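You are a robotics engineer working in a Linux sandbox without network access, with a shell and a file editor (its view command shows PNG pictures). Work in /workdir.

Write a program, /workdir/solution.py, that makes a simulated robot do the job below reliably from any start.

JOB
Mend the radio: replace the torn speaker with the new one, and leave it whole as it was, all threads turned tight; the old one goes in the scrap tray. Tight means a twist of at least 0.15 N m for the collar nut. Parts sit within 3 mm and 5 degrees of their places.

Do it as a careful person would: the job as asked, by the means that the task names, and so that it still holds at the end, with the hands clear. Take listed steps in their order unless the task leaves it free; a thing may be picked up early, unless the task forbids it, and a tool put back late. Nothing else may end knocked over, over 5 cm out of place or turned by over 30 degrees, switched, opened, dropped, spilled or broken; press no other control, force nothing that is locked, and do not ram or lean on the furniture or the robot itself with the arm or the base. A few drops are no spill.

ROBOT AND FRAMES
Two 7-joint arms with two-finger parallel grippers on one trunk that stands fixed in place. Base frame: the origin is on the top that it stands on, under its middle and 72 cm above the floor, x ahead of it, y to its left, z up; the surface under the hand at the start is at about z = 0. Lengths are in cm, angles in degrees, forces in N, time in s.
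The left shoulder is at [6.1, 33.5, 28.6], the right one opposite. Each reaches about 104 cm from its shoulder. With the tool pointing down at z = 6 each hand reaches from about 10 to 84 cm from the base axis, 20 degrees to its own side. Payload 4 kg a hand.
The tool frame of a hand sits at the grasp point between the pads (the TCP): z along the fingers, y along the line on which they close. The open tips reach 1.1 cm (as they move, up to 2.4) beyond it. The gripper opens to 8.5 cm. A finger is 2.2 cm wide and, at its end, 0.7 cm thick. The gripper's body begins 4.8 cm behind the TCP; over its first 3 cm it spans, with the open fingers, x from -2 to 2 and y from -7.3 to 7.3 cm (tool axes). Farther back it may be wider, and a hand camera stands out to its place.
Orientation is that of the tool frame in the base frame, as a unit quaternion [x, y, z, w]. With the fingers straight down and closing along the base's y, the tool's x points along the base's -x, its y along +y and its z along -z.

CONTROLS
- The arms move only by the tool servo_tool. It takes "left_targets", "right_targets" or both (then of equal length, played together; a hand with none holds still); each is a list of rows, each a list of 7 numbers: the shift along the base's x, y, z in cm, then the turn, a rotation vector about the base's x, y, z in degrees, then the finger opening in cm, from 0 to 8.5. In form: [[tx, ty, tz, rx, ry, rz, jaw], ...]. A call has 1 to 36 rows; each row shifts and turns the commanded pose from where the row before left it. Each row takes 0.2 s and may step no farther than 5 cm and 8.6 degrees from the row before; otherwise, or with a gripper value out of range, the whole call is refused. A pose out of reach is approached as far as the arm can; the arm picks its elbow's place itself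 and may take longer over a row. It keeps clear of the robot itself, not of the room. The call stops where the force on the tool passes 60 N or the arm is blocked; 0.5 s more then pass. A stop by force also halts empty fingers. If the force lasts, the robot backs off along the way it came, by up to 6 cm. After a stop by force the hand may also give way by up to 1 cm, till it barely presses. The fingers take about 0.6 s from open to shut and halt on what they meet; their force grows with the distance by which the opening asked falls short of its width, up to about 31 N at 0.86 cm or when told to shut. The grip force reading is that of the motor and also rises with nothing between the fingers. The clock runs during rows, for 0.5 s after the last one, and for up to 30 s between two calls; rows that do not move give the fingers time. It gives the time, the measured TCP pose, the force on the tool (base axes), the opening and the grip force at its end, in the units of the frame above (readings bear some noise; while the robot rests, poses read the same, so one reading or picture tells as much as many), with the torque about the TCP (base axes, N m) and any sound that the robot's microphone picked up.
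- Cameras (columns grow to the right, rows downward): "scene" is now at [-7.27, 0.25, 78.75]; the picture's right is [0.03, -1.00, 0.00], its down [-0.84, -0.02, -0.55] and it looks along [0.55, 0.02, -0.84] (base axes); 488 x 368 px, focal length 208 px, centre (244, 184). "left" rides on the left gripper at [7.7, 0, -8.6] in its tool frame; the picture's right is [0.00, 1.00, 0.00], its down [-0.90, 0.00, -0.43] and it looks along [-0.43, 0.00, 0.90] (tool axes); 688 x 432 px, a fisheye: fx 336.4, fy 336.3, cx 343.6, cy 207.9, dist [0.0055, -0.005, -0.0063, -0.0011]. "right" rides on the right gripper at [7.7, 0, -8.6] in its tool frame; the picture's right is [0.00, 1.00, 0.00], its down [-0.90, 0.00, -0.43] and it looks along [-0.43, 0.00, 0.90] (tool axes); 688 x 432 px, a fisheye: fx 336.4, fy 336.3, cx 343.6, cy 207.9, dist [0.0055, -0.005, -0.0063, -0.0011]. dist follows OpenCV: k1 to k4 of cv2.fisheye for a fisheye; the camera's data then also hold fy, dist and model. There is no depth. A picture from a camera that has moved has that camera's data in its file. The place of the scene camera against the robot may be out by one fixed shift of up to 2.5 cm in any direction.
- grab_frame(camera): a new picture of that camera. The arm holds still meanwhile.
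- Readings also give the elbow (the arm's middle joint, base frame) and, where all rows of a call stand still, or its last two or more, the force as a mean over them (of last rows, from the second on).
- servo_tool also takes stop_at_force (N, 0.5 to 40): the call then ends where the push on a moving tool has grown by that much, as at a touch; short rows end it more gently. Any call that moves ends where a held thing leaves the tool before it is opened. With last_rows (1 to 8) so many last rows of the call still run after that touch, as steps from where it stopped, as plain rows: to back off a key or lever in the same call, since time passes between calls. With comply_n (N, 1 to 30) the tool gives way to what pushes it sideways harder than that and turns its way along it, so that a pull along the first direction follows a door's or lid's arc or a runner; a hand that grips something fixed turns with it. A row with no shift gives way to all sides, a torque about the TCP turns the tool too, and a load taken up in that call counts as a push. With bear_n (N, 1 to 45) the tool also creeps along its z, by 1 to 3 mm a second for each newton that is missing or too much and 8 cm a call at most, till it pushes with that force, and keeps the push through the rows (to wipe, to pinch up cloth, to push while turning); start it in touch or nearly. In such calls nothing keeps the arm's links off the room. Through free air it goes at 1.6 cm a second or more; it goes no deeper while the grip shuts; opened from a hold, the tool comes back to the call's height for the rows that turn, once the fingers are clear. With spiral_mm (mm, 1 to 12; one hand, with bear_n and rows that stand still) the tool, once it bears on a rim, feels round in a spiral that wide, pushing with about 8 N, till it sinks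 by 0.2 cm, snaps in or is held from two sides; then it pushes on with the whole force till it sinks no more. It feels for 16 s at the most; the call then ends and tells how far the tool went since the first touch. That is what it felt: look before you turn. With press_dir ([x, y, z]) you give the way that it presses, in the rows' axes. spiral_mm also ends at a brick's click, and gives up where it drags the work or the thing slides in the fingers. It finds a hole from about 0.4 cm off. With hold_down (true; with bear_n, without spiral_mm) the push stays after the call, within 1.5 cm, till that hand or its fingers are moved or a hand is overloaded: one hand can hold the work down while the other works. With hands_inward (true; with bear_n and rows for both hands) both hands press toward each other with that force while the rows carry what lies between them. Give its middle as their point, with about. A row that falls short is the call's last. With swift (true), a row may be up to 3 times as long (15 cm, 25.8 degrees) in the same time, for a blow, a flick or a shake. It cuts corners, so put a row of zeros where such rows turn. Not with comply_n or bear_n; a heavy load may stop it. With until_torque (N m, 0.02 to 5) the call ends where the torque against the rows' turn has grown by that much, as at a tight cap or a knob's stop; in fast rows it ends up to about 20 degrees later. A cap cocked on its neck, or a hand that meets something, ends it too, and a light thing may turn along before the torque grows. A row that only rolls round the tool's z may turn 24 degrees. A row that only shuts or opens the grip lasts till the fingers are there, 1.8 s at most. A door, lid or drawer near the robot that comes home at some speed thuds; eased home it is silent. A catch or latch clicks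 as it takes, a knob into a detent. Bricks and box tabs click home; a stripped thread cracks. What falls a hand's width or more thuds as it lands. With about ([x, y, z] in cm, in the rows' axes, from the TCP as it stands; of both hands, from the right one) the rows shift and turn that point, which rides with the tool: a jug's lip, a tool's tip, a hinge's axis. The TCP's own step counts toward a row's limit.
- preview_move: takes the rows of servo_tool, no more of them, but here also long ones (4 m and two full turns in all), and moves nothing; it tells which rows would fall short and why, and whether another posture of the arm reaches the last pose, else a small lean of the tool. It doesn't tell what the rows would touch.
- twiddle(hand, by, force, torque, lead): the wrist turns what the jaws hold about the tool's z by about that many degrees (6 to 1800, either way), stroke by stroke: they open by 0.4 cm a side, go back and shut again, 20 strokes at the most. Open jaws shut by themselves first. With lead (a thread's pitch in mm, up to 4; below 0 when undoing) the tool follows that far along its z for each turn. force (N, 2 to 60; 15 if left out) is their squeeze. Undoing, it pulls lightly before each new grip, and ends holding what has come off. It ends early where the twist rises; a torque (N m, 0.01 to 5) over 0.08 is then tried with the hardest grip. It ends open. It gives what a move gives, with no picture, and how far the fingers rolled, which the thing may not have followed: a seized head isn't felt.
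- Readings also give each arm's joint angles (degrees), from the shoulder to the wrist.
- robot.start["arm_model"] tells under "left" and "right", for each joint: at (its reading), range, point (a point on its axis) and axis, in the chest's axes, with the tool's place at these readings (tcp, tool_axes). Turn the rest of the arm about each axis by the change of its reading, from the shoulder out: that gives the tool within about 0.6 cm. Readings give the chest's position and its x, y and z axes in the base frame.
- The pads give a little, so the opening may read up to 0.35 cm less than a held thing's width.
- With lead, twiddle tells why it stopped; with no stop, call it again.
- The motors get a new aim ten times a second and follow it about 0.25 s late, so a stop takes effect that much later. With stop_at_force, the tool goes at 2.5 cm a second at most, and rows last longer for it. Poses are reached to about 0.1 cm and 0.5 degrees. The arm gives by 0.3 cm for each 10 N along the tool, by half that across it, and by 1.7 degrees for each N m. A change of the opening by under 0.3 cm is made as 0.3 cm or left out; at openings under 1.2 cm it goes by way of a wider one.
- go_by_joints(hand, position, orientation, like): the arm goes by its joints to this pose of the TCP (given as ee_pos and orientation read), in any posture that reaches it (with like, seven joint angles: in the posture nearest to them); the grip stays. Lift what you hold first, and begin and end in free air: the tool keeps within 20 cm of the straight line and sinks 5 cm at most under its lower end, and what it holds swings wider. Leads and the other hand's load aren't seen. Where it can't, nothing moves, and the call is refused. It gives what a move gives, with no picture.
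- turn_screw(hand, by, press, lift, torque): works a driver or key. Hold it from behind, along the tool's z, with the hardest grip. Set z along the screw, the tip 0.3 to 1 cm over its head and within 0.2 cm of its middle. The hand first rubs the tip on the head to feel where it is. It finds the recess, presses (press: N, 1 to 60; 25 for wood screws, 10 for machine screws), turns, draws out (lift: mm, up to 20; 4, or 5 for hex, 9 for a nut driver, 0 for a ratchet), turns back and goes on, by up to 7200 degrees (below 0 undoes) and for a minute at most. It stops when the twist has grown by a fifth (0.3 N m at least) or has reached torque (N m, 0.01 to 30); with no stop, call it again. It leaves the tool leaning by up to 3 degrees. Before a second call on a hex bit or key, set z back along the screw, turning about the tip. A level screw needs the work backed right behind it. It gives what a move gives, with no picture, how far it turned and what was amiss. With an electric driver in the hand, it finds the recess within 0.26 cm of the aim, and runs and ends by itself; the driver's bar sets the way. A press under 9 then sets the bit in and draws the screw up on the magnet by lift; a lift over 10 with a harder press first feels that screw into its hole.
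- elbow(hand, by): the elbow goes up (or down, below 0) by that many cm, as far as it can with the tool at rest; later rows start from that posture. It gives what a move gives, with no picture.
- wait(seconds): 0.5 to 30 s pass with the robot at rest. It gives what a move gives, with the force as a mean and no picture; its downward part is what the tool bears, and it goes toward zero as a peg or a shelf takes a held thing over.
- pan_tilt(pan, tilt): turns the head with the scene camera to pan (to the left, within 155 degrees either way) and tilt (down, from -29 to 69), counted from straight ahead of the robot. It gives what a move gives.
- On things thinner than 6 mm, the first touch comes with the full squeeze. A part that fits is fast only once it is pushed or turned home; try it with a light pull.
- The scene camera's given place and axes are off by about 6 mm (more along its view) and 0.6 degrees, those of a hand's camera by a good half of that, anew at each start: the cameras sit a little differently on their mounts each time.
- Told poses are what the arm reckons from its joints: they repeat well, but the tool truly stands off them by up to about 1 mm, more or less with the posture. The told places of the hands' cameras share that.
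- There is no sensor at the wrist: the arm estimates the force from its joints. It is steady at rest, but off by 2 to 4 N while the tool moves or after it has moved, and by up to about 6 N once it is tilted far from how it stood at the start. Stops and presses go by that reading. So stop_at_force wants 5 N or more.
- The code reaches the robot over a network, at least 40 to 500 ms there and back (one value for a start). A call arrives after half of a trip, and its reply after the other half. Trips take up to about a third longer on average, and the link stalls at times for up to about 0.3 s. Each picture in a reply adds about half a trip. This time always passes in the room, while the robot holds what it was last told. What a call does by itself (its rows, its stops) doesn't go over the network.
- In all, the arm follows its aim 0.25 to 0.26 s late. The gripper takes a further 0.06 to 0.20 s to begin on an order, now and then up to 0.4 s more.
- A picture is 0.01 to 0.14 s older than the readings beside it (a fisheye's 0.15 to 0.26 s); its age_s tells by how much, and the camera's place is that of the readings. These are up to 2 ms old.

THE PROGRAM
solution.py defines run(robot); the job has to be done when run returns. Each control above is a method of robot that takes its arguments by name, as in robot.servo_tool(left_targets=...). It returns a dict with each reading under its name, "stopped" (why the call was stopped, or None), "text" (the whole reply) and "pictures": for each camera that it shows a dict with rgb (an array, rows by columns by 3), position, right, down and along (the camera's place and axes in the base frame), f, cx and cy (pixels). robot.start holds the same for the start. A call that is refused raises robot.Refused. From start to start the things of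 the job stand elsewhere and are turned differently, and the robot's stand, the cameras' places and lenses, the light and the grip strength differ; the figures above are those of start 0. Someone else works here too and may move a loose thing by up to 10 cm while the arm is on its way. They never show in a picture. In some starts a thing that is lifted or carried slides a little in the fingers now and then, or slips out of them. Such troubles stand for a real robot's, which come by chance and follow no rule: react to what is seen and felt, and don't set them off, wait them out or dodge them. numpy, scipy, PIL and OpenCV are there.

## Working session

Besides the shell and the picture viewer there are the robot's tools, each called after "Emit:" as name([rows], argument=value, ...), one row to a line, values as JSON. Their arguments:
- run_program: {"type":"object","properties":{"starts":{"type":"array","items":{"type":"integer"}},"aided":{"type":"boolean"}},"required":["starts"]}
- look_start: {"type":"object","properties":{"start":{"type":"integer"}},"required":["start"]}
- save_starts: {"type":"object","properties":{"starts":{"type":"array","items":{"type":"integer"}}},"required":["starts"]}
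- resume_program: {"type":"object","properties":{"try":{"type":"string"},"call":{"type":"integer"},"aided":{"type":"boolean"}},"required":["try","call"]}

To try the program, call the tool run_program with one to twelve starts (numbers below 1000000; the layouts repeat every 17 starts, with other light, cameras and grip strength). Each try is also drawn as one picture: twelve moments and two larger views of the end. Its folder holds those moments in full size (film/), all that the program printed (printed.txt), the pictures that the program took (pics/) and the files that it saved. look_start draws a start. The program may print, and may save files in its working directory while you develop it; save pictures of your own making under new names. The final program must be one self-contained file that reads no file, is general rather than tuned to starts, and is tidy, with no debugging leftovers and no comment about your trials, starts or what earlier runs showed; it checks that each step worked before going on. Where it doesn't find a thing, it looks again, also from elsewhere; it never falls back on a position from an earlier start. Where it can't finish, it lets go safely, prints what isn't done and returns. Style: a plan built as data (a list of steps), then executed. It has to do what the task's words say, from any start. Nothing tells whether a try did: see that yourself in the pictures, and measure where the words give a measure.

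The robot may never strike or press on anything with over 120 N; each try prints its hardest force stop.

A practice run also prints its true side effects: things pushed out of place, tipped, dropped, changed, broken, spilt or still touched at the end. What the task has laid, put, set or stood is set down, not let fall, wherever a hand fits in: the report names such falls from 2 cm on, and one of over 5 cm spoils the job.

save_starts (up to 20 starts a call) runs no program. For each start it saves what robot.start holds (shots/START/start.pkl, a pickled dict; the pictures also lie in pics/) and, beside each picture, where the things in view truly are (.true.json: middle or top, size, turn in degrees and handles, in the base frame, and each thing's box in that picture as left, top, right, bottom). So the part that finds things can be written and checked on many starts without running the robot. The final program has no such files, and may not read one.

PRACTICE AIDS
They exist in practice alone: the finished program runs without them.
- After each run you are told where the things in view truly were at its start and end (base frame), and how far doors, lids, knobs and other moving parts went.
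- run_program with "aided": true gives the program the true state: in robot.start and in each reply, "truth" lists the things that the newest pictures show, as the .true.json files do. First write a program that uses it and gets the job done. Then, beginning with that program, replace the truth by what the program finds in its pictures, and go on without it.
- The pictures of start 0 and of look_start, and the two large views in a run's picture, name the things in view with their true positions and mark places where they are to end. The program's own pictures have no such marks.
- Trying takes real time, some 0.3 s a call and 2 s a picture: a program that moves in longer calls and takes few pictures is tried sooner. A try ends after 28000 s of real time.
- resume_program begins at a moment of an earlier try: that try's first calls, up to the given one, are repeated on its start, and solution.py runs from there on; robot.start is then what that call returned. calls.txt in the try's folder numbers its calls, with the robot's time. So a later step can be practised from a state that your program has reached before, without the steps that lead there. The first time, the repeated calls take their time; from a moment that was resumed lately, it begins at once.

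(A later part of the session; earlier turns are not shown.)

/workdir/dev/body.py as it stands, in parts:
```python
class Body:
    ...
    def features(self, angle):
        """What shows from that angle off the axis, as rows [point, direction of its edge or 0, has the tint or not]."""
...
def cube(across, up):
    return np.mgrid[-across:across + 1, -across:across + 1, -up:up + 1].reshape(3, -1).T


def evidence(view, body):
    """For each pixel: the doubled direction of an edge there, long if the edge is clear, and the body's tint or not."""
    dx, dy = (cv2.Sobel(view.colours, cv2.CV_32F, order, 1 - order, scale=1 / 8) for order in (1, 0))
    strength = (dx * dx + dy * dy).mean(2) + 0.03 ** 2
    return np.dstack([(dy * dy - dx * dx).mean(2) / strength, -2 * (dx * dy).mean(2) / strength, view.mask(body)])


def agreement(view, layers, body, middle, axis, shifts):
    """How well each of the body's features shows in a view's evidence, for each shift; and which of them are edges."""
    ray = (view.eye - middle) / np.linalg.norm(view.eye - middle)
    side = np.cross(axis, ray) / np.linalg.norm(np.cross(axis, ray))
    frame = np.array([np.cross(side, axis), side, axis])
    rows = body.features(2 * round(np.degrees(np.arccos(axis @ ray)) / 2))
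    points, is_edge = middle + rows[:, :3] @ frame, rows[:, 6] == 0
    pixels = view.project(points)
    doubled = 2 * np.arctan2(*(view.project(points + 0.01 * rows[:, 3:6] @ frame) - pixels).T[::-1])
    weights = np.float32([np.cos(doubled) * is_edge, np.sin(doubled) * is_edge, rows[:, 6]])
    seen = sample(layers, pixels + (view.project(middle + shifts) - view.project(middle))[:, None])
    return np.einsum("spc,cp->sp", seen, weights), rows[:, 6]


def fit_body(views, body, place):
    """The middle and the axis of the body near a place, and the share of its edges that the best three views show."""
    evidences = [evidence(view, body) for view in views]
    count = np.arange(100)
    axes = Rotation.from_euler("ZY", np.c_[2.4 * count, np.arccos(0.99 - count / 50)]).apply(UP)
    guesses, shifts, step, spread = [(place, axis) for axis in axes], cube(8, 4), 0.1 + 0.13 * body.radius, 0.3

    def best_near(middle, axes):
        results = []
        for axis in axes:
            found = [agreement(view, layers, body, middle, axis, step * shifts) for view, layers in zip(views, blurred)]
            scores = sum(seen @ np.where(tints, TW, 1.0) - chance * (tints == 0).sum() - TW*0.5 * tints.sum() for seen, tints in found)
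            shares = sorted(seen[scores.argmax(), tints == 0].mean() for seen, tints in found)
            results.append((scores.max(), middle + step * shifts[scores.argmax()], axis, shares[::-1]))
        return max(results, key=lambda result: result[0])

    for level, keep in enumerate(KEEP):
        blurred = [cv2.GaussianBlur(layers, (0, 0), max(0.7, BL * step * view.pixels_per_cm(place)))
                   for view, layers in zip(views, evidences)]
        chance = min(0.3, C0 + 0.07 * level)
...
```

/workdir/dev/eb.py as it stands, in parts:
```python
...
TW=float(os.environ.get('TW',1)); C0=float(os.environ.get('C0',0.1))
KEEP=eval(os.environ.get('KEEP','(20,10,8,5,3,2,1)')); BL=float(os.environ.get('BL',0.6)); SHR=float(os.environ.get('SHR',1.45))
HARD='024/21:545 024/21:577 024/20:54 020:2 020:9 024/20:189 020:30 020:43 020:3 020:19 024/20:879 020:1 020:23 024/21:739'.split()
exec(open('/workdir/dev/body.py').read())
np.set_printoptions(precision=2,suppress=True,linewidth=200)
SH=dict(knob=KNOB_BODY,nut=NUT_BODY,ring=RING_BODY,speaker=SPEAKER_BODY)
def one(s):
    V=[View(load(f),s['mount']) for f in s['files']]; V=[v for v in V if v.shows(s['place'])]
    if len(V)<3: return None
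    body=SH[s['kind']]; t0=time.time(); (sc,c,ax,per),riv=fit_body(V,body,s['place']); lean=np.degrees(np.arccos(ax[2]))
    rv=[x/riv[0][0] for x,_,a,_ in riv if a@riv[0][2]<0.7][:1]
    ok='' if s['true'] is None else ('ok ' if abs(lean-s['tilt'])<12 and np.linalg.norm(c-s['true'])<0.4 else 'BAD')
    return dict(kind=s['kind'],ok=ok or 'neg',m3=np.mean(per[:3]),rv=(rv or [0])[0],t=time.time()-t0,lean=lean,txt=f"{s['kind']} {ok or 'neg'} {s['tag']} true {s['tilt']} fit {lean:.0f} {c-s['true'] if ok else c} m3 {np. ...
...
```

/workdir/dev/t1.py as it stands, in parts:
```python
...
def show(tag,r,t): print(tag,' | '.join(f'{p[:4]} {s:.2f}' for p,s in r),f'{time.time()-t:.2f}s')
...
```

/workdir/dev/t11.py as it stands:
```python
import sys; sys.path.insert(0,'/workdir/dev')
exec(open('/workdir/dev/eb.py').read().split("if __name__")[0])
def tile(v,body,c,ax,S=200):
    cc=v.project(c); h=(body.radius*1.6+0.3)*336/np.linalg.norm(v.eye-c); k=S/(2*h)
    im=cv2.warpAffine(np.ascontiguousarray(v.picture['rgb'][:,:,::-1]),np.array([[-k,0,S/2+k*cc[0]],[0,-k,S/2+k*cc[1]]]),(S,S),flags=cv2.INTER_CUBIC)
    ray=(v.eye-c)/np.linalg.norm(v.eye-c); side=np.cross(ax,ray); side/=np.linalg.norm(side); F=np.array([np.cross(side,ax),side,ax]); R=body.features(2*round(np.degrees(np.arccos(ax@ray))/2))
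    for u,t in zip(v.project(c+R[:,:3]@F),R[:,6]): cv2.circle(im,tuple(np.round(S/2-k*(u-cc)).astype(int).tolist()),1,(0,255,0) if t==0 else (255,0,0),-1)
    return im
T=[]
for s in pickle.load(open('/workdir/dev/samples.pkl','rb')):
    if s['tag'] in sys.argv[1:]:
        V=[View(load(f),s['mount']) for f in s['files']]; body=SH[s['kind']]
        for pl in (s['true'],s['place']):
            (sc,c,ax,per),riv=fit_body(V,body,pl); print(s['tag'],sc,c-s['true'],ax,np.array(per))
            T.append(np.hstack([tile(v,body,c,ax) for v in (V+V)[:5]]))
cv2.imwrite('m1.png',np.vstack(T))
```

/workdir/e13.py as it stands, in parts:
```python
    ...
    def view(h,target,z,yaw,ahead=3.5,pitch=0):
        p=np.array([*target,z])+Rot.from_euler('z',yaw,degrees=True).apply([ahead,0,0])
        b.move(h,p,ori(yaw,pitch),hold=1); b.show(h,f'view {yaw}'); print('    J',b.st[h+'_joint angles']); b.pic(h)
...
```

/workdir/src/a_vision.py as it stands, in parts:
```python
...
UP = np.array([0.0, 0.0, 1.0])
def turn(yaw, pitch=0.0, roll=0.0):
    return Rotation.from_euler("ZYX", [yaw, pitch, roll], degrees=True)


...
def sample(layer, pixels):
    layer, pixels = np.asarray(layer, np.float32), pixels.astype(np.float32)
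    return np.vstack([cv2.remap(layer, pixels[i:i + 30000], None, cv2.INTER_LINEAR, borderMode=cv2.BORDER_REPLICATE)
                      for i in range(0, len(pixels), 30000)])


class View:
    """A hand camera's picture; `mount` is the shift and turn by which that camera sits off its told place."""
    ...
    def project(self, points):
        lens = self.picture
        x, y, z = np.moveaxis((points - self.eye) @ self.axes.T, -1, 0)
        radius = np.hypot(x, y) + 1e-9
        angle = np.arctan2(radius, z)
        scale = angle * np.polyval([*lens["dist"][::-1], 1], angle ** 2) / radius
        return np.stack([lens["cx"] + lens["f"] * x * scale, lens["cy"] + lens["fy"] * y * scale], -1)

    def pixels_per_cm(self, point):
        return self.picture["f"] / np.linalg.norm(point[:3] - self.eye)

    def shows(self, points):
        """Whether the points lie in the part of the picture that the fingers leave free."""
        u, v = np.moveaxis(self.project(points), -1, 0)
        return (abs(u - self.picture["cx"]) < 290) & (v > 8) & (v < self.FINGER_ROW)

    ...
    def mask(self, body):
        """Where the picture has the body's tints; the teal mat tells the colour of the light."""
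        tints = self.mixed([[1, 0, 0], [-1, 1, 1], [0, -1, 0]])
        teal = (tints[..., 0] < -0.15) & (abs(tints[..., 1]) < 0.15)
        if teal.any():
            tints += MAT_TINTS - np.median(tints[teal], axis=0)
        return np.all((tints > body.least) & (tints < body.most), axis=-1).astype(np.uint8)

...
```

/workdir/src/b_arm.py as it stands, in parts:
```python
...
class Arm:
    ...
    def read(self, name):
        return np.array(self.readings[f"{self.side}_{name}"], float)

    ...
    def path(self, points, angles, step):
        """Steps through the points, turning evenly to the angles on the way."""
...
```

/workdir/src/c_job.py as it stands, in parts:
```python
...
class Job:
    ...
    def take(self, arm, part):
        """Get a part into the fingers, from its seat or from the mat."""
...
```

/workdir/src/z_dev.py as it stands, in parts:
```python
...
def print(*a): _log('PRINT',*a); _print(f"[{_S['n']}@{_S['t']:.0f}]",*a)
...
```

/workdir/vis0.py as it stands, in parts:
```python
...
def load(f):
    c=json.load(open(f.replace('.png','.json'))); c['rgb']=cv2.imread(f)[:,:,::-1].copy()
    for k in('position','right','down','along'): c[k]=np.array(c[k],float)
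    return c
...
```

```bash
cd /workdir && cat dev/ev.py dev/lg.py dev/ds.py mont.py vis0.py; ls runs | tail -30; nproc; free -g
```

```text
#!/usr/bin/env python3
"""ev.py run start [from to]: events of the recoveries"""
import sys,re,glob
run,start=sys.argv[1:3]; a,b=(int(x) for x in (sys.argv[3:5] or (0,99999)))
f=glob.glob(f'/workdir/runs/{int(run):03d}_start{start}/log.txt')[0]
n=0; out=''; part=None; rec=False
def nums(l): return [float(x) for x in re.findall(r'-?\d+\.\d*(?:e-?\d+)?',l)]
for l in open(f):
    m=re.match(r'\s+# (\d+)',l)
    if m: n=int(m.group(1))
    if not a<=n<=b: continue
    if l.startswith('DROP'): out+=f"\n{n} "+' '.join(l.split()[:4]); 
    elif l.startswith('PRINT') and 'dropped' not in l: out+=f"\n{n} !! "+l[6:110].strip()
    elif l.startswith('> recover'): part=l.split()[-1]; rec=True
    elif re.match(r'> (take_off|put_on|scrap)',l): rec=False
    elif rec and 'TRUE' in l and part in l and 'turned' not in l: out+=' T('+' '.join(re.sub(r'[(),]','',l).split()[-5:-2]+[l.split()[-1]])+')'
    elif l.startswith('> examine'): out+=f' ex{n}'
    elif '= fit_body' in l: v=nums(l); import math; le=math.degrees(math.acos(max(-1,min(1,math.cos(math.radians(v[4]))*math.cos(math.radians(v[5])))))); out+=f"[{v[0]:.1f} {v[1]:.1f} {v[2]:.1f} {le:.0f} m{v[6]:.2f}]"
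    elif re.match(r'> (fetch|tip|fetch_front) ',l+' '): out+=f' {l.split()[1].upper()}{n}'
print(out)
#!/usr/bin/env python3
"""lg.py run start from to : compact view of log between call numbers"""
import sys,re,glob
run,start,a,b=sys.argv[1],sys.argv[2],int(sys.argv[3]),int(sys.argv[4])
f=glob.glob(f'/workdir/runs/{int(run):03d}_start{start}*/log.txt')[0]
n=0
for l in open(f):
    m=re.match(r'\s+# (\d+)',l)
    if m: n=int(m.group(1))
    if a<=n<=b:
        l=l.rstrip()
        l=re.sub(r'np\.float64\(([-\d.]{1,4})\d*\)',r'\1',l); l=l.replace('array','').replace('servo ','').replace('stop_at_force','sf').replace("'","")
        l=re.sub(r' J7 [-\d.]+','',l) if len(sys.argv)<6 else l
        l=re.sub(r'\s+',' ',l).replace('[ ','[').replace(' ]',']').replace(', ',' ').replace(' ,','').replace('. ',' ').replace('.]',']').replace('stopped in row','row')
        print(l[:210])
import sys,glob,json,re; sys.path.insert(0,'/workdir'); sys.path.insert(0,'/workdir/src')
import numpy as np, cv2
from vis0 import load
def pics(run):
    calls=[int(m.group(1)) for l in open(run+'/log.txt') if (m:=re.match(r'\s+# (\d+) PIC',l))]
    files=sorted([f for f in glob.glob(run+'/pics/*.png') if not f.split('/')[-1].startswith('000')],key=lambda f:int(f.split('/')[-1].split('_')[0]))
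    assert len(calls)==len(files),(run,len(calls),len(files))
    return dict(zip(calls,files))
NAME={'knob':'radio knob','nut':'collar nut','ring':'speaker ring','front':'radio front'}
def drops():
    out=[]
    for run in sorted(glob.glob('/workdir/runs/020_start*')):
        P=pics(run); prev=[]
        for l in open(run+'/drops.txt'):
            d=json.loads(l); d['run']=run.split('start')[1]; d['files']=[P[c] for c in d['calls']]
            n=NAME.get(d['name'].split()[-1],d['name'])
            known=[np.array(p[:2]) for k,p in d['state']['parts'].items() if p is not None and k!=d['name'] and k.split()[-1]==d['name'].split()[-1]]
            known+=[np.array(e['true']['centre'][:2]) for e in prev if e['name'].split()[-1]==d['name'].split()[-1] and e['true']]
            C=[t for t in d['truth'] if t['name']==n and all(np.linalg.norm(t['centre'][:2]-k)>0.7 for k in known)]
            d['true']=C[0] if C else None; d['known']=known; out.append(d); prev.append(d)
    return out
if __name__=='__main__':
    from a_vision import *
    D=drops(); T=[]
    for i,d in enumerate(D):
        t=d['true']; print(i,d['run'],d['name'],d['tilt'],t and (t['centre'],t['tilt']),end=' | ')
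        if not t: continue
        v=View(load(d['files'][1]),np.array(d['state']['mounts'][d['side']=='right'])); c=v.project(np.array(t['centre']))
        h=max(t['size'])*0.9*336/np.linalg.norm(v.eye-t['centre']); k=140/(2*h)
        im=cv2.warpAffine(np.ascontiguousarray(v.picture['rgb'][:,:,::-1]),np.array([[-k,0,70+k*c[0]],[0,-k,70+k*c[1]]]),(140,140),flags=cv2.INTER_CUBIC)
        cv2.putText(im,f"{i} t{t['tilt']}",(2,12),0,0.45,(0,255,255),1); T.append(im)
    while len(T)%10: T.append(T[0]*0)
    cv2.imwrite('m1.png',np.vstack([np.hstack(T[i:i+10]) for i in range(0,len(T),10)]))
import sys,cv2,numpy as np
# mont.py out cols scale rot files...
out,cols,sc,rot=sys.argv[1],int(sys.argv[2]),float(sys.argv[3]),int(sys.argv[4])
ims=[]
for f in sys.argv[5:]:
    im=cv2.imread(f)
    if rot: im=im[::-1,::-1].copy()
    im=cv2.resize(im,(int(688*sc),int(432*sc)),interpolation=cv2.INTER_CUBIC if sc>1 else cv2.INTER_AREA)
    cv2.putText(im,f.split('/')[-1],(3,14),0,0.5,(0,255,0),1)
    ims.append(im)
while len(ims)%cols: ims.append(np.zeros_like(ims[0]))
cv2.imwrite(out,np.vstack([np.hstack(ims[i:i+cols]) for i in range(0,len(ims),cols)]))
import json,cv2,numpy as np
def load(f):
    c=json.load(open(f.replace('.png','.json'))); c['rgb']=cv2.imread(f)[:,:,::-1].copy()
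    for k in('position','right','down','along'): c[k]=np.array(c[k],float)
    return c
def proj(c,P):
    d=np.asarray(P,float)-c['position']
    x,y,z=d@c['right'],d@c['down'],d@c['along']
    if c.get('model')=='fisheye':
        r=np.hypot(x,y)+1e-12; th=np.arctan2(r,z); k=c['dist']; t2=th*th
        s=th*(1+t2*(k[0]+t2*(k[1]+t2*(k[2]+t2*k[3]))))/r
        return np.stack([c['cx']+c['f']*x*s,c['cy']+c['fy']*y*s],-1)
    return np.stack([c['cx']+c['f']*x/z,c['cy']+c['f']*y/z],-1)
def top(c,x0,x1,y0,y1,z,ppc=40,grid=True):
    xs=x1-(np.arange(int((x1-x0)*ppc))+0.0)/ppc; ys=y1-(np.arange(int((y1-y0)*ppc))+0.0)/ppc
    X,Y=np.meshgrid(xs,ys,indexing='ij'); uv=proj(c,np.stack([X,Y,np.full_like(X,z)],-1)).astype(np.float32)
    im=cv2.remap(c['rgb'],uv[...,0],uv[...,1],cv2.INTER_CUBIC)[:,:,::-1].copy()
    if grid:
        for x in range(int(np.ceil(x0)),int(x1)+1):
            r=int(round((x1-x)*ppc)); cv2.line(im,(0,r),(8,r),(0,255,0),1); cv2.putText(im,str(x),(10,r+4),0,0.35,(0,255,0),1)
            for y in range(int(np.ceil(y0)),int(y1)+1): cv2.circle(im,(int(round((y1-y)*ppc)),r),1,(0,255,0),-1)
        for y in range(int(np.ceil(y0)),int(y1)+1):
            q=int(round((y1-y)*ppc)); cv2.putText(im,str(y),(q-6,12),0,0.35,(0,255,0),1)
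    return im
018_start7
019_start10
019_start11
019_start12
019_start13
019_start14
019_start15
019_start16
019_start3
019_start4
019_start6
019_start8
019_start9
020_start1
020_start10
020_start11
020_start13
020_start14
020_start2
020_start6
020_start8
021_start0
022_start0
023_start20
023_start21
023_start22
024_start20
024_start21
024_start22
024_start23
2
               total        used        free      shared  buff/cache   available
Mem:               3           0           3           0           0           3
Swap:              0           0           0
```

```bash
cd /workdir && python3 - <<'E'
s=open('dev/body.py').read()
s=s.replace("""    seen = sample(layers,""","""    weights[:2, is_edge] -= ZM * weights[:2, is_edge].mean(1, keepdims=True)
    seen = sample(layers,""")
open('dev/body.py','w').write(s)
s=open('dev/eb.py').read()
s=s.replace("HARD=","ZM=float(os.environ.get('ZM',0))\nHARD=",1)
open('dev/eb.py','w').write(s)
E
export OMP_NUM_THREADS=1
for zm in 0 0.5 1; do echo ZM $zm; ZM=$zm python3 dev/eb.py "s['tag'] in HARD" x; done
```

```text
ZM 0
020:1 ok  4 0.75 r0.84 | 020:2 ok  93 0.53 r0.74 | 020:3 ok  172 0.67 r0.89 | 020:9 ok  6 0.83 r0.83 | 020:19 ok  49 0.76 r0.84 | 020:23 ok  87 0.63 r0.69 | 020:30 ok  172 0.46 r0.41 | 020:43 ok  178 0.54 r0.96 | 024/20:54 ok  95 0.64 r0.77 | 024/20:189 ok  88 0.59 r0.81 | 024/20:879 ok  92 0.71 r0.98 | 024/21:545 BAD 16 0.39 r0.64 | 024/21:577 neg 14 0.39 r0.77 | 024/21:739 ok  75 0.63 r0.33 6.1
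ZM 0.5
020:1 ok  4 0.75 r0.83 | 020:2 ok  93 0.45 r0.70 | 020:3 BAD 168 0.65 r0.88 | 020:9 ok  6 0.83 r0.84 | 020:19 ok  49 0.75 r0.84 | 020:23 ok  87 0.60 r0.67 | 020:30 ok  172 0.46 r0.19 | 020:43 ok  178 0.54 r0.96 | 024/20:54 ok  93 0.58 r0.78 | 024/20:189 ok  89 0.57 r0.81 | 024/20:879 ok  93 0.68 r0.99 | 024/21:545 BAD 16 0.39 r0.65 | 024/21:577 neg 14 0.39 r0.81 | 024/21:739 ok  76 0.54 r0.35 6.4
ZM 1
020:1 ok  4 0.75 r0.83 | 020:2 BAD 9 0.39 r0.95 | 020:3 BAD 168 0.65 r0.88 | 020:9 ok  6 0.83 r0.84 | 020:19 ok  49 0.75 r0.84 | 020:23 ok  87 0.57 r0.63 | 020:30 ok  176 0.48 r0.13 | 020:43 ok  169 0.53 r0.95 | 024/20:54 ok  94 0.54 r0.95 | 024/20:189 ok  88 0.53 r0.81 | 024/20:879 ok  93 0.64 r0.97 | 024/21:545 BAD 16 0.38 r0.67 | 024/21:577 neg 14 0.38 r0.85 | 024/21:739 ok  78 0.52 r0.53 6.3
```

```bash
cd /workdir && export OMP_NUM_THREADS=1 && cat > dev/t12.py <<'E'
import sys; sys.path.insert(0,'/workdir/dev')
exec(open('/workdir/dev/t11.py').read().split("T=[]")[0])
T=[]
for s in pickle.load(open('/workdir/dev/samples.pkl','rb')):
    if s['tag'] in sys.argv[1:]:
        V=[View(load(f),s['mount']) for f in s['files']]; body=SH[s['kind']]
        print(s['true'],s['place'],[bool(v.shows(s['true'])) for v in V])
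        E=[cv2.GaussianBlur(evidence(v,body),(0,0),1.0) for v in V]; R=[]
        for yaw in range(0,360,4):
            ax=turn(yaw,s['tilt']).apply(UP); sh=cube(3,3)*0.1
            F=[agreement(v,e,body,s['true'],ax,sh) for v,e in zip(V,E)]
            sc=sum(a@np.where(t,1,1.)-0.3*(t==0).sum()-0.5*t.sum() for a,t in F); k=sc.argmax()
            R.append((sc[k],yaw,sh[k],[a[k,t==0].mean().round(2) for a,t in F]))
        R.sort(key=lambda r:-r[0]); print(R[:2])
        _,yaw,sh,_=R[0]
        T.append(np.hstack([tile(v,body,s['true']+sh,turn(yaw,s['tilt']).apply(UP),260) for v in V]))
        (sc,c,ax,per),riv=fit_body(V,body,s['place']); print(sc,c,ax,per)
        T.append(np.hstack([tile(v,body,c,ax,260) for v in V]))
cv2.imwrite('m1.png',np.vstack(T))
E
python3 dev/t12.py 024/21:545
```

```text
[45.  18.8  3.9] [42.1  17.41  2.5 ] [True, True, True, False, True]
[(np.float64(112.97807057051148), 348, array([0. , 0. , 0.1]), [np.float32(0.35), np.float32(0.61), np.float32(0.43), np.float32(0.5), np.float32(0.47)]), (np.float64(105.7572331580508), 352, array([0. , 0. , 0.1]), [np.float32(0.31), np.float32(0.57), np.float32(0.39), np.float32(0.51), np.float32(0.49)])]
49.25864706208476 [42.44 21.22  0.83] [0.24 0.12 0.96] [np.float32(0.4435654), np.float32(0.366254), np.float32(0.36144206), np.float32(0.34687442), np.float32(0.19749795)]
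```

View /workdir/m1.png

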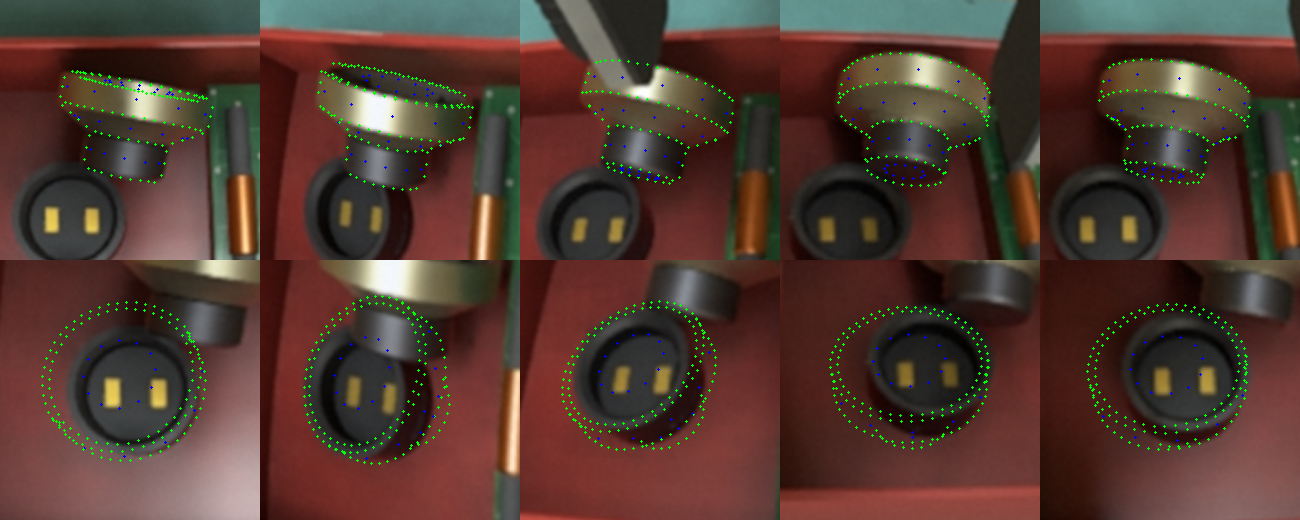

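```bash
cd /workdir && export OMP_NUM_THREADS=1 && cat > dev/t13.py <<'E'
import sys; sys.path.insert(0,'/workdir/dev')
exec(open('/workdir/dev/eb.py').read().split("if __name__")[0])
s=[s for s in pickle.load(open('/workdir/dev/samples.pkl','rb')) if s['tag']=='024/21:545'][0]
V=[View(load(f),s['mount']) for f in s['files']]; body=SH[s['kind']]; V=[v for v in V if v.shows(s['place'])]
E0=[evidence(v,body) for v in V]; ta=turn(348,74).apply(UP)
count=np.arange(100); axes=Rotation.from_euler("ZY", np.c_[2.4 * count, np.arccos(0.99 - count / 50)]).apply(UP)
step=0.425; sh=cube(8,4)*step
for bl in (0.6,0.35):
  E=[cv2.GaussianBlur(e,(0,0),bl*step*v.pixels_per_cm(s['place'])) for e,v in zip(E0,V)]
  for ZM in (0,0.7):
    F=[[agreement(v,e,body,s['place'],ax,sh) for v,e in zip(V,E)] for ax in axes]
    F=[(sum(a[:,t==0].sum(1) for a,t in f),sum(a[:,t!=0].sum(1)-0.5*t.sum() for a,t in f),sum((t==0).sum() for a,t in f)) for f in F]
    for tw in (1,2,4):
        R=[]
        for ax,(e,t,n) in zip(axes,F):
            sc=e+tw*t-0.1*n; k=sc.argmax(); R.append((sc[k],np.degrees(np.arccos(ax@ta)),np.linalg.norm(s['place']+sh[k]-s['true']),e[k]-0.1*n,t[k]))
        R=np.array(sorted(R,key=lambda r:-r[0])); good=np.flatnonzero((R[:,1]<30)&(R[:,2]<0.9))
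        print(bl,ZM,tw,good[:3],R[0],R[good[0]] if len(good) else '')
T=[]
for v in V:
    m=v.mask(body); c=v.project(s['true']).astype(int); im=np.dstack([m*255]*3)//2+v.picture['rgb'][:,:,::-1]//2
    T.append(cv2.resize(im,None,fx=.5,fy=.5))
cv2.imwrite('m1.png',np.hstack(T))
E
python3 dev/t13.py
```

```text
0.6 0 1 [50 55 58] [ 99.33 101.2    3.97  74.02  25.32] [42.49 14.04  0.43 13.09 29.4 ]
0.6 0 2 [37 44 58] [124.65 101.2    3.97  74.02  25.32] [76.04 26.83  0.6  -1.44 38.74]
0.6 0 4 [28 33 67] [201.35 143.95   0.63 -32.49  58.46] [153.51  26.83   0.6   -1.44  38.74]
0.6 0.7 1 [48 60 72] [100.2  101.2    3.97  74.88  25.32] [38.02 26.83  0.6  -0.72 38.74]
0.6 0.7 2 [32 48 82] [125.52 101.2    3.97  74.88  25.32] [76.76 26.83  0.6  -0.72 38.74]
0.6 0.7 4 [26 33 69] [213.37 143.95   0.63 -20.46  58.46] [154.24  26.83   0.6   -0.72  38.74]
0.35 0 1 [40 49 62] [113.86 101.2    3.97  87.11  26.75] [60.11  7.31  0.53 34.94 25.18]
0.35 0 2 [44 45 46] [142.76  68.78   3.48  74.56  34.1 ] [87.31 26.83  0.6   7.55 39.88]
0.35 0 4 [33 50 63] [219.63 143.95   0.63 -29.84  62.37] [167.07  26.83   0.6    7.55  39.88]
0.35 0.7 1 [44 55 64] [114.71 101.2    3.97  87.96  26.75] [50.99 26.83  0.6  11.11 39.88]
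0.35 0.7 2 [33 64 74] [142.29  68.78   3.48  74.09  34.1 ] [90.87 26.83  0.6  11.11 39.88]
0.35 0.7 4 [28 45 78] [232.2  143.95   0.63 -17.27  62.37] [170.63  26.83   0.6   11.11  39.88]
```

View /workdir/m1.png

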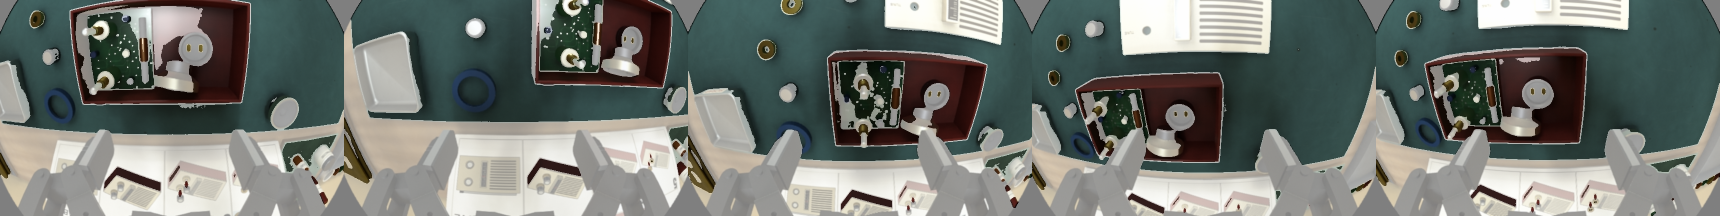

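```bash
cd /workdir && export OMP_NUM_THREADS=1 && cp dev/body.py dev/body_blur.py && python3 - <<'E'
s=open('dev/body.py').read()
s=s[:s.index("def evidence")]+'''def evidence(view, body):
    """Layers that tell how clearly each pixel lies on an edge of each of 8 directions, and has the body's tint or not."""
    dx, dy = (cv2.Sobel(view.colours, cv2.CV_32F, order, 1 - order, scale=1 / 8) for order in (1, 0))
    strength = (dx * dx + dy * dy).mean(2) + EPS ** 2
    cos, sin, mask = (dy * dy - dx * dx).mean(2) / strength, -2 * (dx * dy).mean(2) / strength, view.mask(body)
    edges = [np.maximum(0, cos * np.cos(angle) + sin * np.sin(angle)) ** PW for angle in np.arange(8) * np.pi / 4]
    return np.float32([*edges, mask, 1 - mask])


def widened(layers, pixels):
    disc = cv2.getStructuringElement(cv2.MORPH_ELLIPSE, (2 * int(DL * pixels) + 1,) * 2)
    return np.array([cv2.GaussianBlur(cv2.dilate(layer, disc) if k < 8 else layer, (0, 0), max(0.7, BL * pixels))
                     for k, layer in enumerate(layers)])


def agreement(view, layers, body, middle, axis, shifts):
    """How well each of the body's features shows in a view's evidence, for each shift; and which of them are edges."""
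    ray = (view.eye - middle) / np.linalg.norm(view.eye - middle)
    side = np.cross(axis, ray) / np.linalg.norm(np.cross(axis, ray))
    frame = np.array([np.cross(side, axis), side, axis])
    rows = body.features(2 * round(np.degrees(np.arccos(axis @ ray)) / 2))
    points, is_edge = middle + rows[:, :3] @ frame, rows[:, 6] == 0
    pixels = view.project(points)
    direction = np.arctan2(*(view.project(points + 0.01 * rows[:, 3:6] @ frame) - pixels).T[::-1])
    layer = np.where(is_edge, np.round(8 * direction / np.pi) % 8, 8.5 - rows[:, 6] / 2).astype(int)
    moves = np.round(view.project(middle + shifts) - view.project(middle)) @ [1, layers.shape[2]]
    cells = np.round(pixels) @ [1, layers.shape[2]] + layer * layers[0].size
    return layers.take(np.int32(cells) + np.int32(moves)[:, None], mode="clip"), is_edge


def fit_body(views, body, place):
    """The middle and the axis of the body near a place, and the share of its edges that the best three views show."""
    evidences = [evidence(view, body) for view in views]
    count = np.arange(NA)
    axes = Rotation.from_euler("ZY", np.c_[2.4 * count, np.arccos(1 - (2 * count + 1) / NA)]).apply(UP)
    guesses, shifts, step, spread = [(place, axis) for axis in axes], cube(8, 4), 0.1 + 0.13 * body.radius, 3 / NA ** 0.5

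    def best_near(middle, axes):
        results = []
        for axis in axes:
            found = [agreement(view, layers, body, middle, axis, step * shifts) for view, layers in zip(views, blurred)]
            scores = sum(seen @ np.where(is_edge, 1.0, TW) - np.where(is_edge, chance, TW / 2).sum() for seen, is_edge in found)
            shares = sorted(seen[scores.argmax(), is_edge].mean() for seen, is_edge in found)
            results.append((scores.max(), middle + step * shifts[scores.argmax()], axis, shares[::-1]))
        return max(results, key=lambda result: result[0])

    for level, keep in enumerate(KEEP):
        blurred = [widened(layers, step * view.pixels_per_cm(place)) for view, layers in zip(views, evidences)]
        chance = C0
        nudges = Rotation.from_rotvec(spread * np.vstack([np.zeros(3), np.eye(3), -np.eye(3)])[:7 if level else 1])
        results = sorted((best_near(middle, nudges.apply(axis)) for middle, axis in guesses), key=lambda r: -r[0])
        if level==3: riv=results
        guesses = []
        for _, middle, axis, _ in results:
            if len(guesses) < keep and not any(axis @ other > np.cos(1.5 * spread) and np.linalg.norm(middle - at) < 3 * step for at, other in guesses):
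                guesses.append((middle, axis))
        if level == 1:
            guesses += [(middle, -axis) for middle, axis in guesses[:4]]
        shifts, step, spread = cube(2, 2), step / SHR, spread / SHR
    return results[0],riv
'''
open('dev/body.py','w').write(s)
s=open('dev/eb.py').read()
s=s.replace("HARD=","G=lambda k,d: type(d)(os.environ.get(k,d)); EPS=G('EPS',0.03); PW=G('PW',1.0); DL=G('DL',0.5); NA=G('NA',100); C0=G('C0',0.45); BL=G('BL',0.3)\nHARD=",1)
open('dev/eb.py','w').write(s)
E
t(){ echo "== $*"; env "$@" python3 dev/eb.py "s['tag'] in HARD" x | sed 's/024\///g; s/020://g; s/ok  //g'; }
t DL=0.5; t DL=0.8; t DL=0.5 PW=2 C0=0.35;  t DL=0.5 EPS=0.02 PW=2 C0=0.45; t DL=0.5 EPS=0.02 PW=2 C0=0.45 TW=2
```

```text
== DL=0.5
1 3 0.77 r0.72 | 2 92 0.58 r0.91 | 3 BAD 168 0.66 r0.99 | 9 8 0.83 r0.60 | 19 49 0.76 r0.64 | 23 87 0.66 r0.61 | 30 BAD 175 0.50 r-0.74 | 43 BAD 3 0.64 r0.52 | 20:54 94 0.67 r0.71 | 20:189 89 0.65 r0.68 | 20:879 92 0.73 r0.97 | 21:545 72 0.61 r0.40 | 21:577 neg 100 0.56 r0.51 | 21:739 76 0.67 r0.50 1.7
== DL=0.8
1 5 0.76 r0.80 | 2 92 0.58 r0.82 | 3 BAD 168 0.67 r0.98 | 9 8 0.83 r0.59 | 19 50 0.77 r0.84 | 23 86 0.67 r0.73 | 30 173 0.50 r-0.75 | 43 BAD 5 0.64 r0.92 | 20:54 94 0.67 r0.83 | 20:189 89 0.65 r0.79 | 20:879 89 0.71 r0.93 | 21:545 71 0.62 r0.39 | 21:577 neg 100 0.56 r0.25 | 21:739 75 0.66 r0.54 2.1
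== DL=0.5 PW=2 C0=0.35
1 5 0.62 r0.71 | 2 92 0.45 r0.95 | 3 BAD 12 0.70 r0.93 | 9 8 0.72 r0.61 | 19 49 0.65 r0.65 | 23 86 0.55 r0.65 | 30 BAD 175 0.38 r-1.10 | 43 BAD 1 0.53 r0.37 | 20:54 95 0.56 r0.66 | 20:189 91 0.54 r0.75 | 20:879 92 0.62 r0.96 | 21:545 75 0.49 r0.33 | 21:577 neg 100 0.45 r0.47 | 21:739 76 0.55 r0.44 1.8
== DL=0.5 EPS=0.02 PW=2 C0=0.45
1 4 0.71 r0.68 | 2 92 0.50 r0.58 | 3 BAD 13 0.73 r0.92 | 9 8 0.77 r0.45 | 19 49 0.69 r0.41 | 23 88 0.61 r0.52 | 30 BAD 175 0.44 r-9.05 | 43 BAD 2 0.57 r-0.60 | 20:54 95 0.62 r0.53 | 20:189 89 0.59 r0.61 | 20:879 93 0.68 r0.95 | 21:545 72 0.54 r0.17 | 21:577 neg 74 0.56 r0.24 | 21:739 76 0.60 r0.27 1.9
== DL=0.5 EPS=0.02 PW=2 C0=0.45 TW=2
1 6 0.71 r0.84 | 2 BAD 105 0.43 r0.61 | 3 BAD 15 0.74 r0.96 | 9 11 0.78 r0.52 | 19 51 0.71 r0.65 | 23 90 0.59 r0.76 | 30 BAD 173 0.44 r-1.67 | 43 BAD 3 0.58 r-1.06 | 20:54 94 0.62 r0.62 | 20:189 90 0.60 r0.83 | 20:879 93 0.66 r0.98 | 21:545 74 0.55 r0.33 | 21:577 neg 145 0.23 r0.94 | 21:739 76 0.60 r0.38 2.0
```

```bash
cd /workdir && export OMP_NUM_THREADS=1
t(){ echo "== $*"; env "$@" python3 dev/eb.py "s['tag'] in HARD" x | sed 's/024\///g; s/020://g; s/ok  //g'; }
t C0=0.3; t C0=0.2; t C0=0.3 BL=0.5; t C0=0.3 EPS=0.02; t C0=0.2 PW=2; t C0=0.3 NA=200 "KEEP=(30,15,10,6,4,2,1)";  t C0=0.3 EPS=0.045
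```

```text
== C0=0.3
1 7 0.74 r0.93 | 2 91 0.58 r0.96 | 3 BAD 168 0.66 r0.83 | 9 6 0.81 r0.86 | 19 51 0.78 r0.91 | 23 87 0.66 r0.76 | 30 172 0.49 r0.39 | 43 BAD 168 0.55 r0.92 | 20:54 94 0.67 r0.85 | 20:189 91 0.65 r0.83 | 20:879 92 0.73 r0.98 | 21:545 74 0.62 r0.66 | 21:577 neg 100 0.56 r0.89 | 21:739 76 0.67 r0.64 1.8
== C0=0.2
1 5 0.74 r0.99 | 2 93 0.56 r0.90 | 3 BAD 168 0.66 r0.79 | 9 5 0.82 r0.96 | 19 51 0.78 r0.98 | 23 87 0.66 r0.80 | 30 178 0.51 r0.55 | 43 168 0.55 r0.81 | 20:54 91 0.65 r0.89 | 20:189 91 0.65 r0.89 | 20:879 91 0.72 r0.99 | 21:545 74 0.62 r0.75 | 21:577 neg 29 0.40 r0.98 | 21:739 75 0.67 r0.72 1.9
== C0=0.3 BL=0.5
1 3 0.76 r0.95 | 2 91 0.58 r0.95 | 3 BAD 168 0.66 r0.86 | 9 6 0.81 r0.86 | 19 49 0.77 r0.91 | 23 87 0.66 r0.74 | 30 176 0.51 r0.38 | 43 170 0.55 r0.84 | 20:54 94 0.67 r0.85 | 20:189 91 0.65 r0.82 | 20:879 92 0.73 r0.98 | 21:545 74 0.62 r0.68 | 21:577 neg 100 0.56 r0.82 | 21:739 75 0.67 r0.64 1.9
== C0=0.3 EPS=0.02
1 5 0.83 r0.97 | 2 91 0.62 r0.88 | 3 175 0.71 r0.80 | 9 7 0.85 r0.94 | 19 49 0.79 r0.98 | 23 84 0.70 r0.77 | 30 178 0.56 r0.48 | 43 175 0.61 r0.78 | 20:54 94 0.72 r0.95 | 20:189 91 0.68 r0.85 | 20:879 89 0.74 r0.99 | 21:545 73 0.67 r0.71 | 21:577 neg 100 0.60 r0.90 | 21:739 76 0.71 r0.67 1.8
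== C0=0.2 PW=2
1 5 0.61 r0.93 | 2 91 0.46 r0.99 | 3 BAD 168 0.53 r0.88 | 9 8 0.72 r0.87 | 19 49 0.65 r0.94 | 23 86 0.55 r0.78 | 30 175 0.39 r0.41 | 43 179 0.44 r0.91 | 20:54 94 0.56 r0.84 | 20:189 91 0.54 r0.87 | 20:879 92 0.62 r0.98 | 21:545 74 0.50 r0.63 | 21:577 neg 100 0.45 r0.90 | 21:739 76 0.55 r0.66 2.0
== C0=0.3 NA=200 KEEP=(30,15,10,6,4,2,1)
1 4 0.75 r0.94 | 2 91 0.58 r0.89 | 3 168 0.66 r0.86 | 9 5 0.82 r0.86 | 19 50 0.77 r0.91 | 23 87 0.67 r0.78 | 30 175 0.51 r0.38 | 43 172 0.57 r0.92 | 20:54 93 0.69 r0.93 | 20:189 87 0.62 r0.88 | 20:879 92 0.71 r1.00 | 21:545 73 0.63 r0.66 | 21:577 neg 99 0.55 r0.91 | 21:739 76 0.65 r0.68 2.8
== C0=0.3 EPS=0.045
1 5 0.66 r0.85 | 2 91 0.54 r0.91 | 3 BAD 168 0.61 r0.94 | 9 BAD 13 0.77 r0.78 | 19 52 0.70 r0.85 | 23 87 0.62 r0.73 | 30 BAD 175 0.44 r0.28 | 43 BAD 1 0.58 r0.94 | 20:54 95 0.61 r0.82 | 20:189 91 0.59 r0.80 | 20:879 92 0.67 r0.98 | 21:545 74 0.56 r0.59 | 21:577 neg 100 0.50 r0.79 | 21:739 76 0.61 r0.66 1.9
```

```bash
cd /workdir && export OMP_NUM_THREADS=1 && sed -i "s/abs(lean-s\['tilt'\])<12/abs(lean-s['tilt'])<14/" dev/eb.py
t(){ echo "== $*"; env "$@" python3 dev/eb.py "True" | cut -c1-170; }
t C0=0.38 EPS=0.02 BL=0.45 NA=150; t C0=0.33 EPS=0.025 BL=0.45 NA=150
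```

```text
== C0=0.38 EPS=0.02 BL=0.45 NA=150
knob 41 ok; lowest [0.56 0.62 0.68 0.69 0.71 0.73] rivals [0.87 0.89 0.96 0.96 0.98 1.  ] time 2.0
   knob BAD 024/21:54 true 0.0 fit 2 [1.76 0.33 0.1 ] m3 0.85 rival 0.54
   knob neg 023/20:65 true None fit 2 [39.42 11.35  8.62] m3 0.81 rival 0.46
   knob neg 023/21:57 true None fit 1 [39.42 11.35  8.71] m3 0.78 rival 0.53
   knob neg 023/20:73 true None fit 100 [ 53.74 -11.3    2.44] m3 0.65 rival 0.46
   knob neg 023/20:57 true None fit 70 [47.41 19.41  2.51] m3 0.63 rival 0.85
nut 26 ok; lowest [0.71 0.72 0.74 0.74 0.75 0.75] rivals [0.87 0.88 0.88 0.9  0.92 0.95] time 2.0
   nut BAD 020:24 true 0 fit 155 [ 0.15 -0.21  0.1 ] m3 0.62 rival 0.81
   nut BAD 020:43 true 180 fit 163 [ 0.07 -0.11  0.36] m3 0.58 rival 0.90
ring 10 ok; lowest [0.72 0.79 0.81 0.81 0.81 0.82] rivals [0.9  0.91 0.95 0.97 0.98 0.99] time 2.4
speaker 19 ok; lowest [0.65 0.69 0.73 0.74 0.75 0.79] rivals [0.63 0.65 0.66 0.67 0.77 0.81] time 2.2
   speaker neg 024/21:707 true None fit 74 [ 40.6  -10.25   4.22] m3 0.72 rival 0.45
   speaker neg 024/21:685 true None fit 76 [ 40.55 -10.18   4.27] m3 0.72 rival 0.30
   speaker neg 024/21:643 true None fit 75 [ 40.61 -10.23   4.19] m3 0.72 rival 0.43
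   speaker neg 024/21:759 true None fit 76 [ 40.58 -10.19   4.18] m3 0.71 rival 0.33
== C0=0.33 EPS=0.025 BL=0.45 NA=150
knob 41 ok; lowest [0.53 0.6  0.66 0.67 0.69 0.7 ] rivals [0.9  0.91 0.95 0.98 0.98 1.  ] time 2.1
   knob BAD 024/21:54 true 0.0 fit 2 [1.82 0.37 0.07] m3 0.84 rival 0.57
   knob neg 023/20:65 true None fit 2 [39.42 11.35  8.62] m3 0.80 rival 0.50
   knob neg 023/21:57 true None fit 1 [39.42 11.35  8.71] m3 0.76 rival 0.56
   knob neg 023/20:73 true None fit 100 [ 53.74 -11.3    2.44] m3 0.61 rival 0.49
   knob neg 024/20:177 true None fit 69 [55.66 -0.64  2.22] m3 0.59 rival 0.99
nut 27 ok; lowest [0.58 0.7  0.71 0.71 0.72 0.72] rivals [0.89 0.9  0.9  0.91 0.93 0.95] time 2.2
   nut BAD 020:24 true 0 fit 155 [ 0.15 -0.21  0.1 ] m3 0.60 rival 0.82
ring 10 ok; lowest [0.69 0.76 0.77 0.77 0.78 0.78] rivals [0.91 0.92 0.95 0.96 0.99 1.  ] time 2.7
speaker 19 ok; lowest [0.63 0.67 0.7  0.7  0.73 0.75] rivals [0.68 0.69 0.7  0.79 0.8  0.88] time 2.5
   speaker neg 024/21:707 true None fit 74 [ 40.6  -10.25   4.22] m3 0.71 rival 0.47
   speaker neg 024/21:685 true None fit 76 [ 40.55 -10.23   4.28] m3 0.69 rival 0.35
   speaker neg 024/21:643 true None fit 75 [ 40.61 -10.27   4.2 ] m3 0.69 rival 0.45
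   speaker neg 024/21:611 true None fit 74 [ 40.58 -10.27   4.31] m3 0.69 rival 0.50
```

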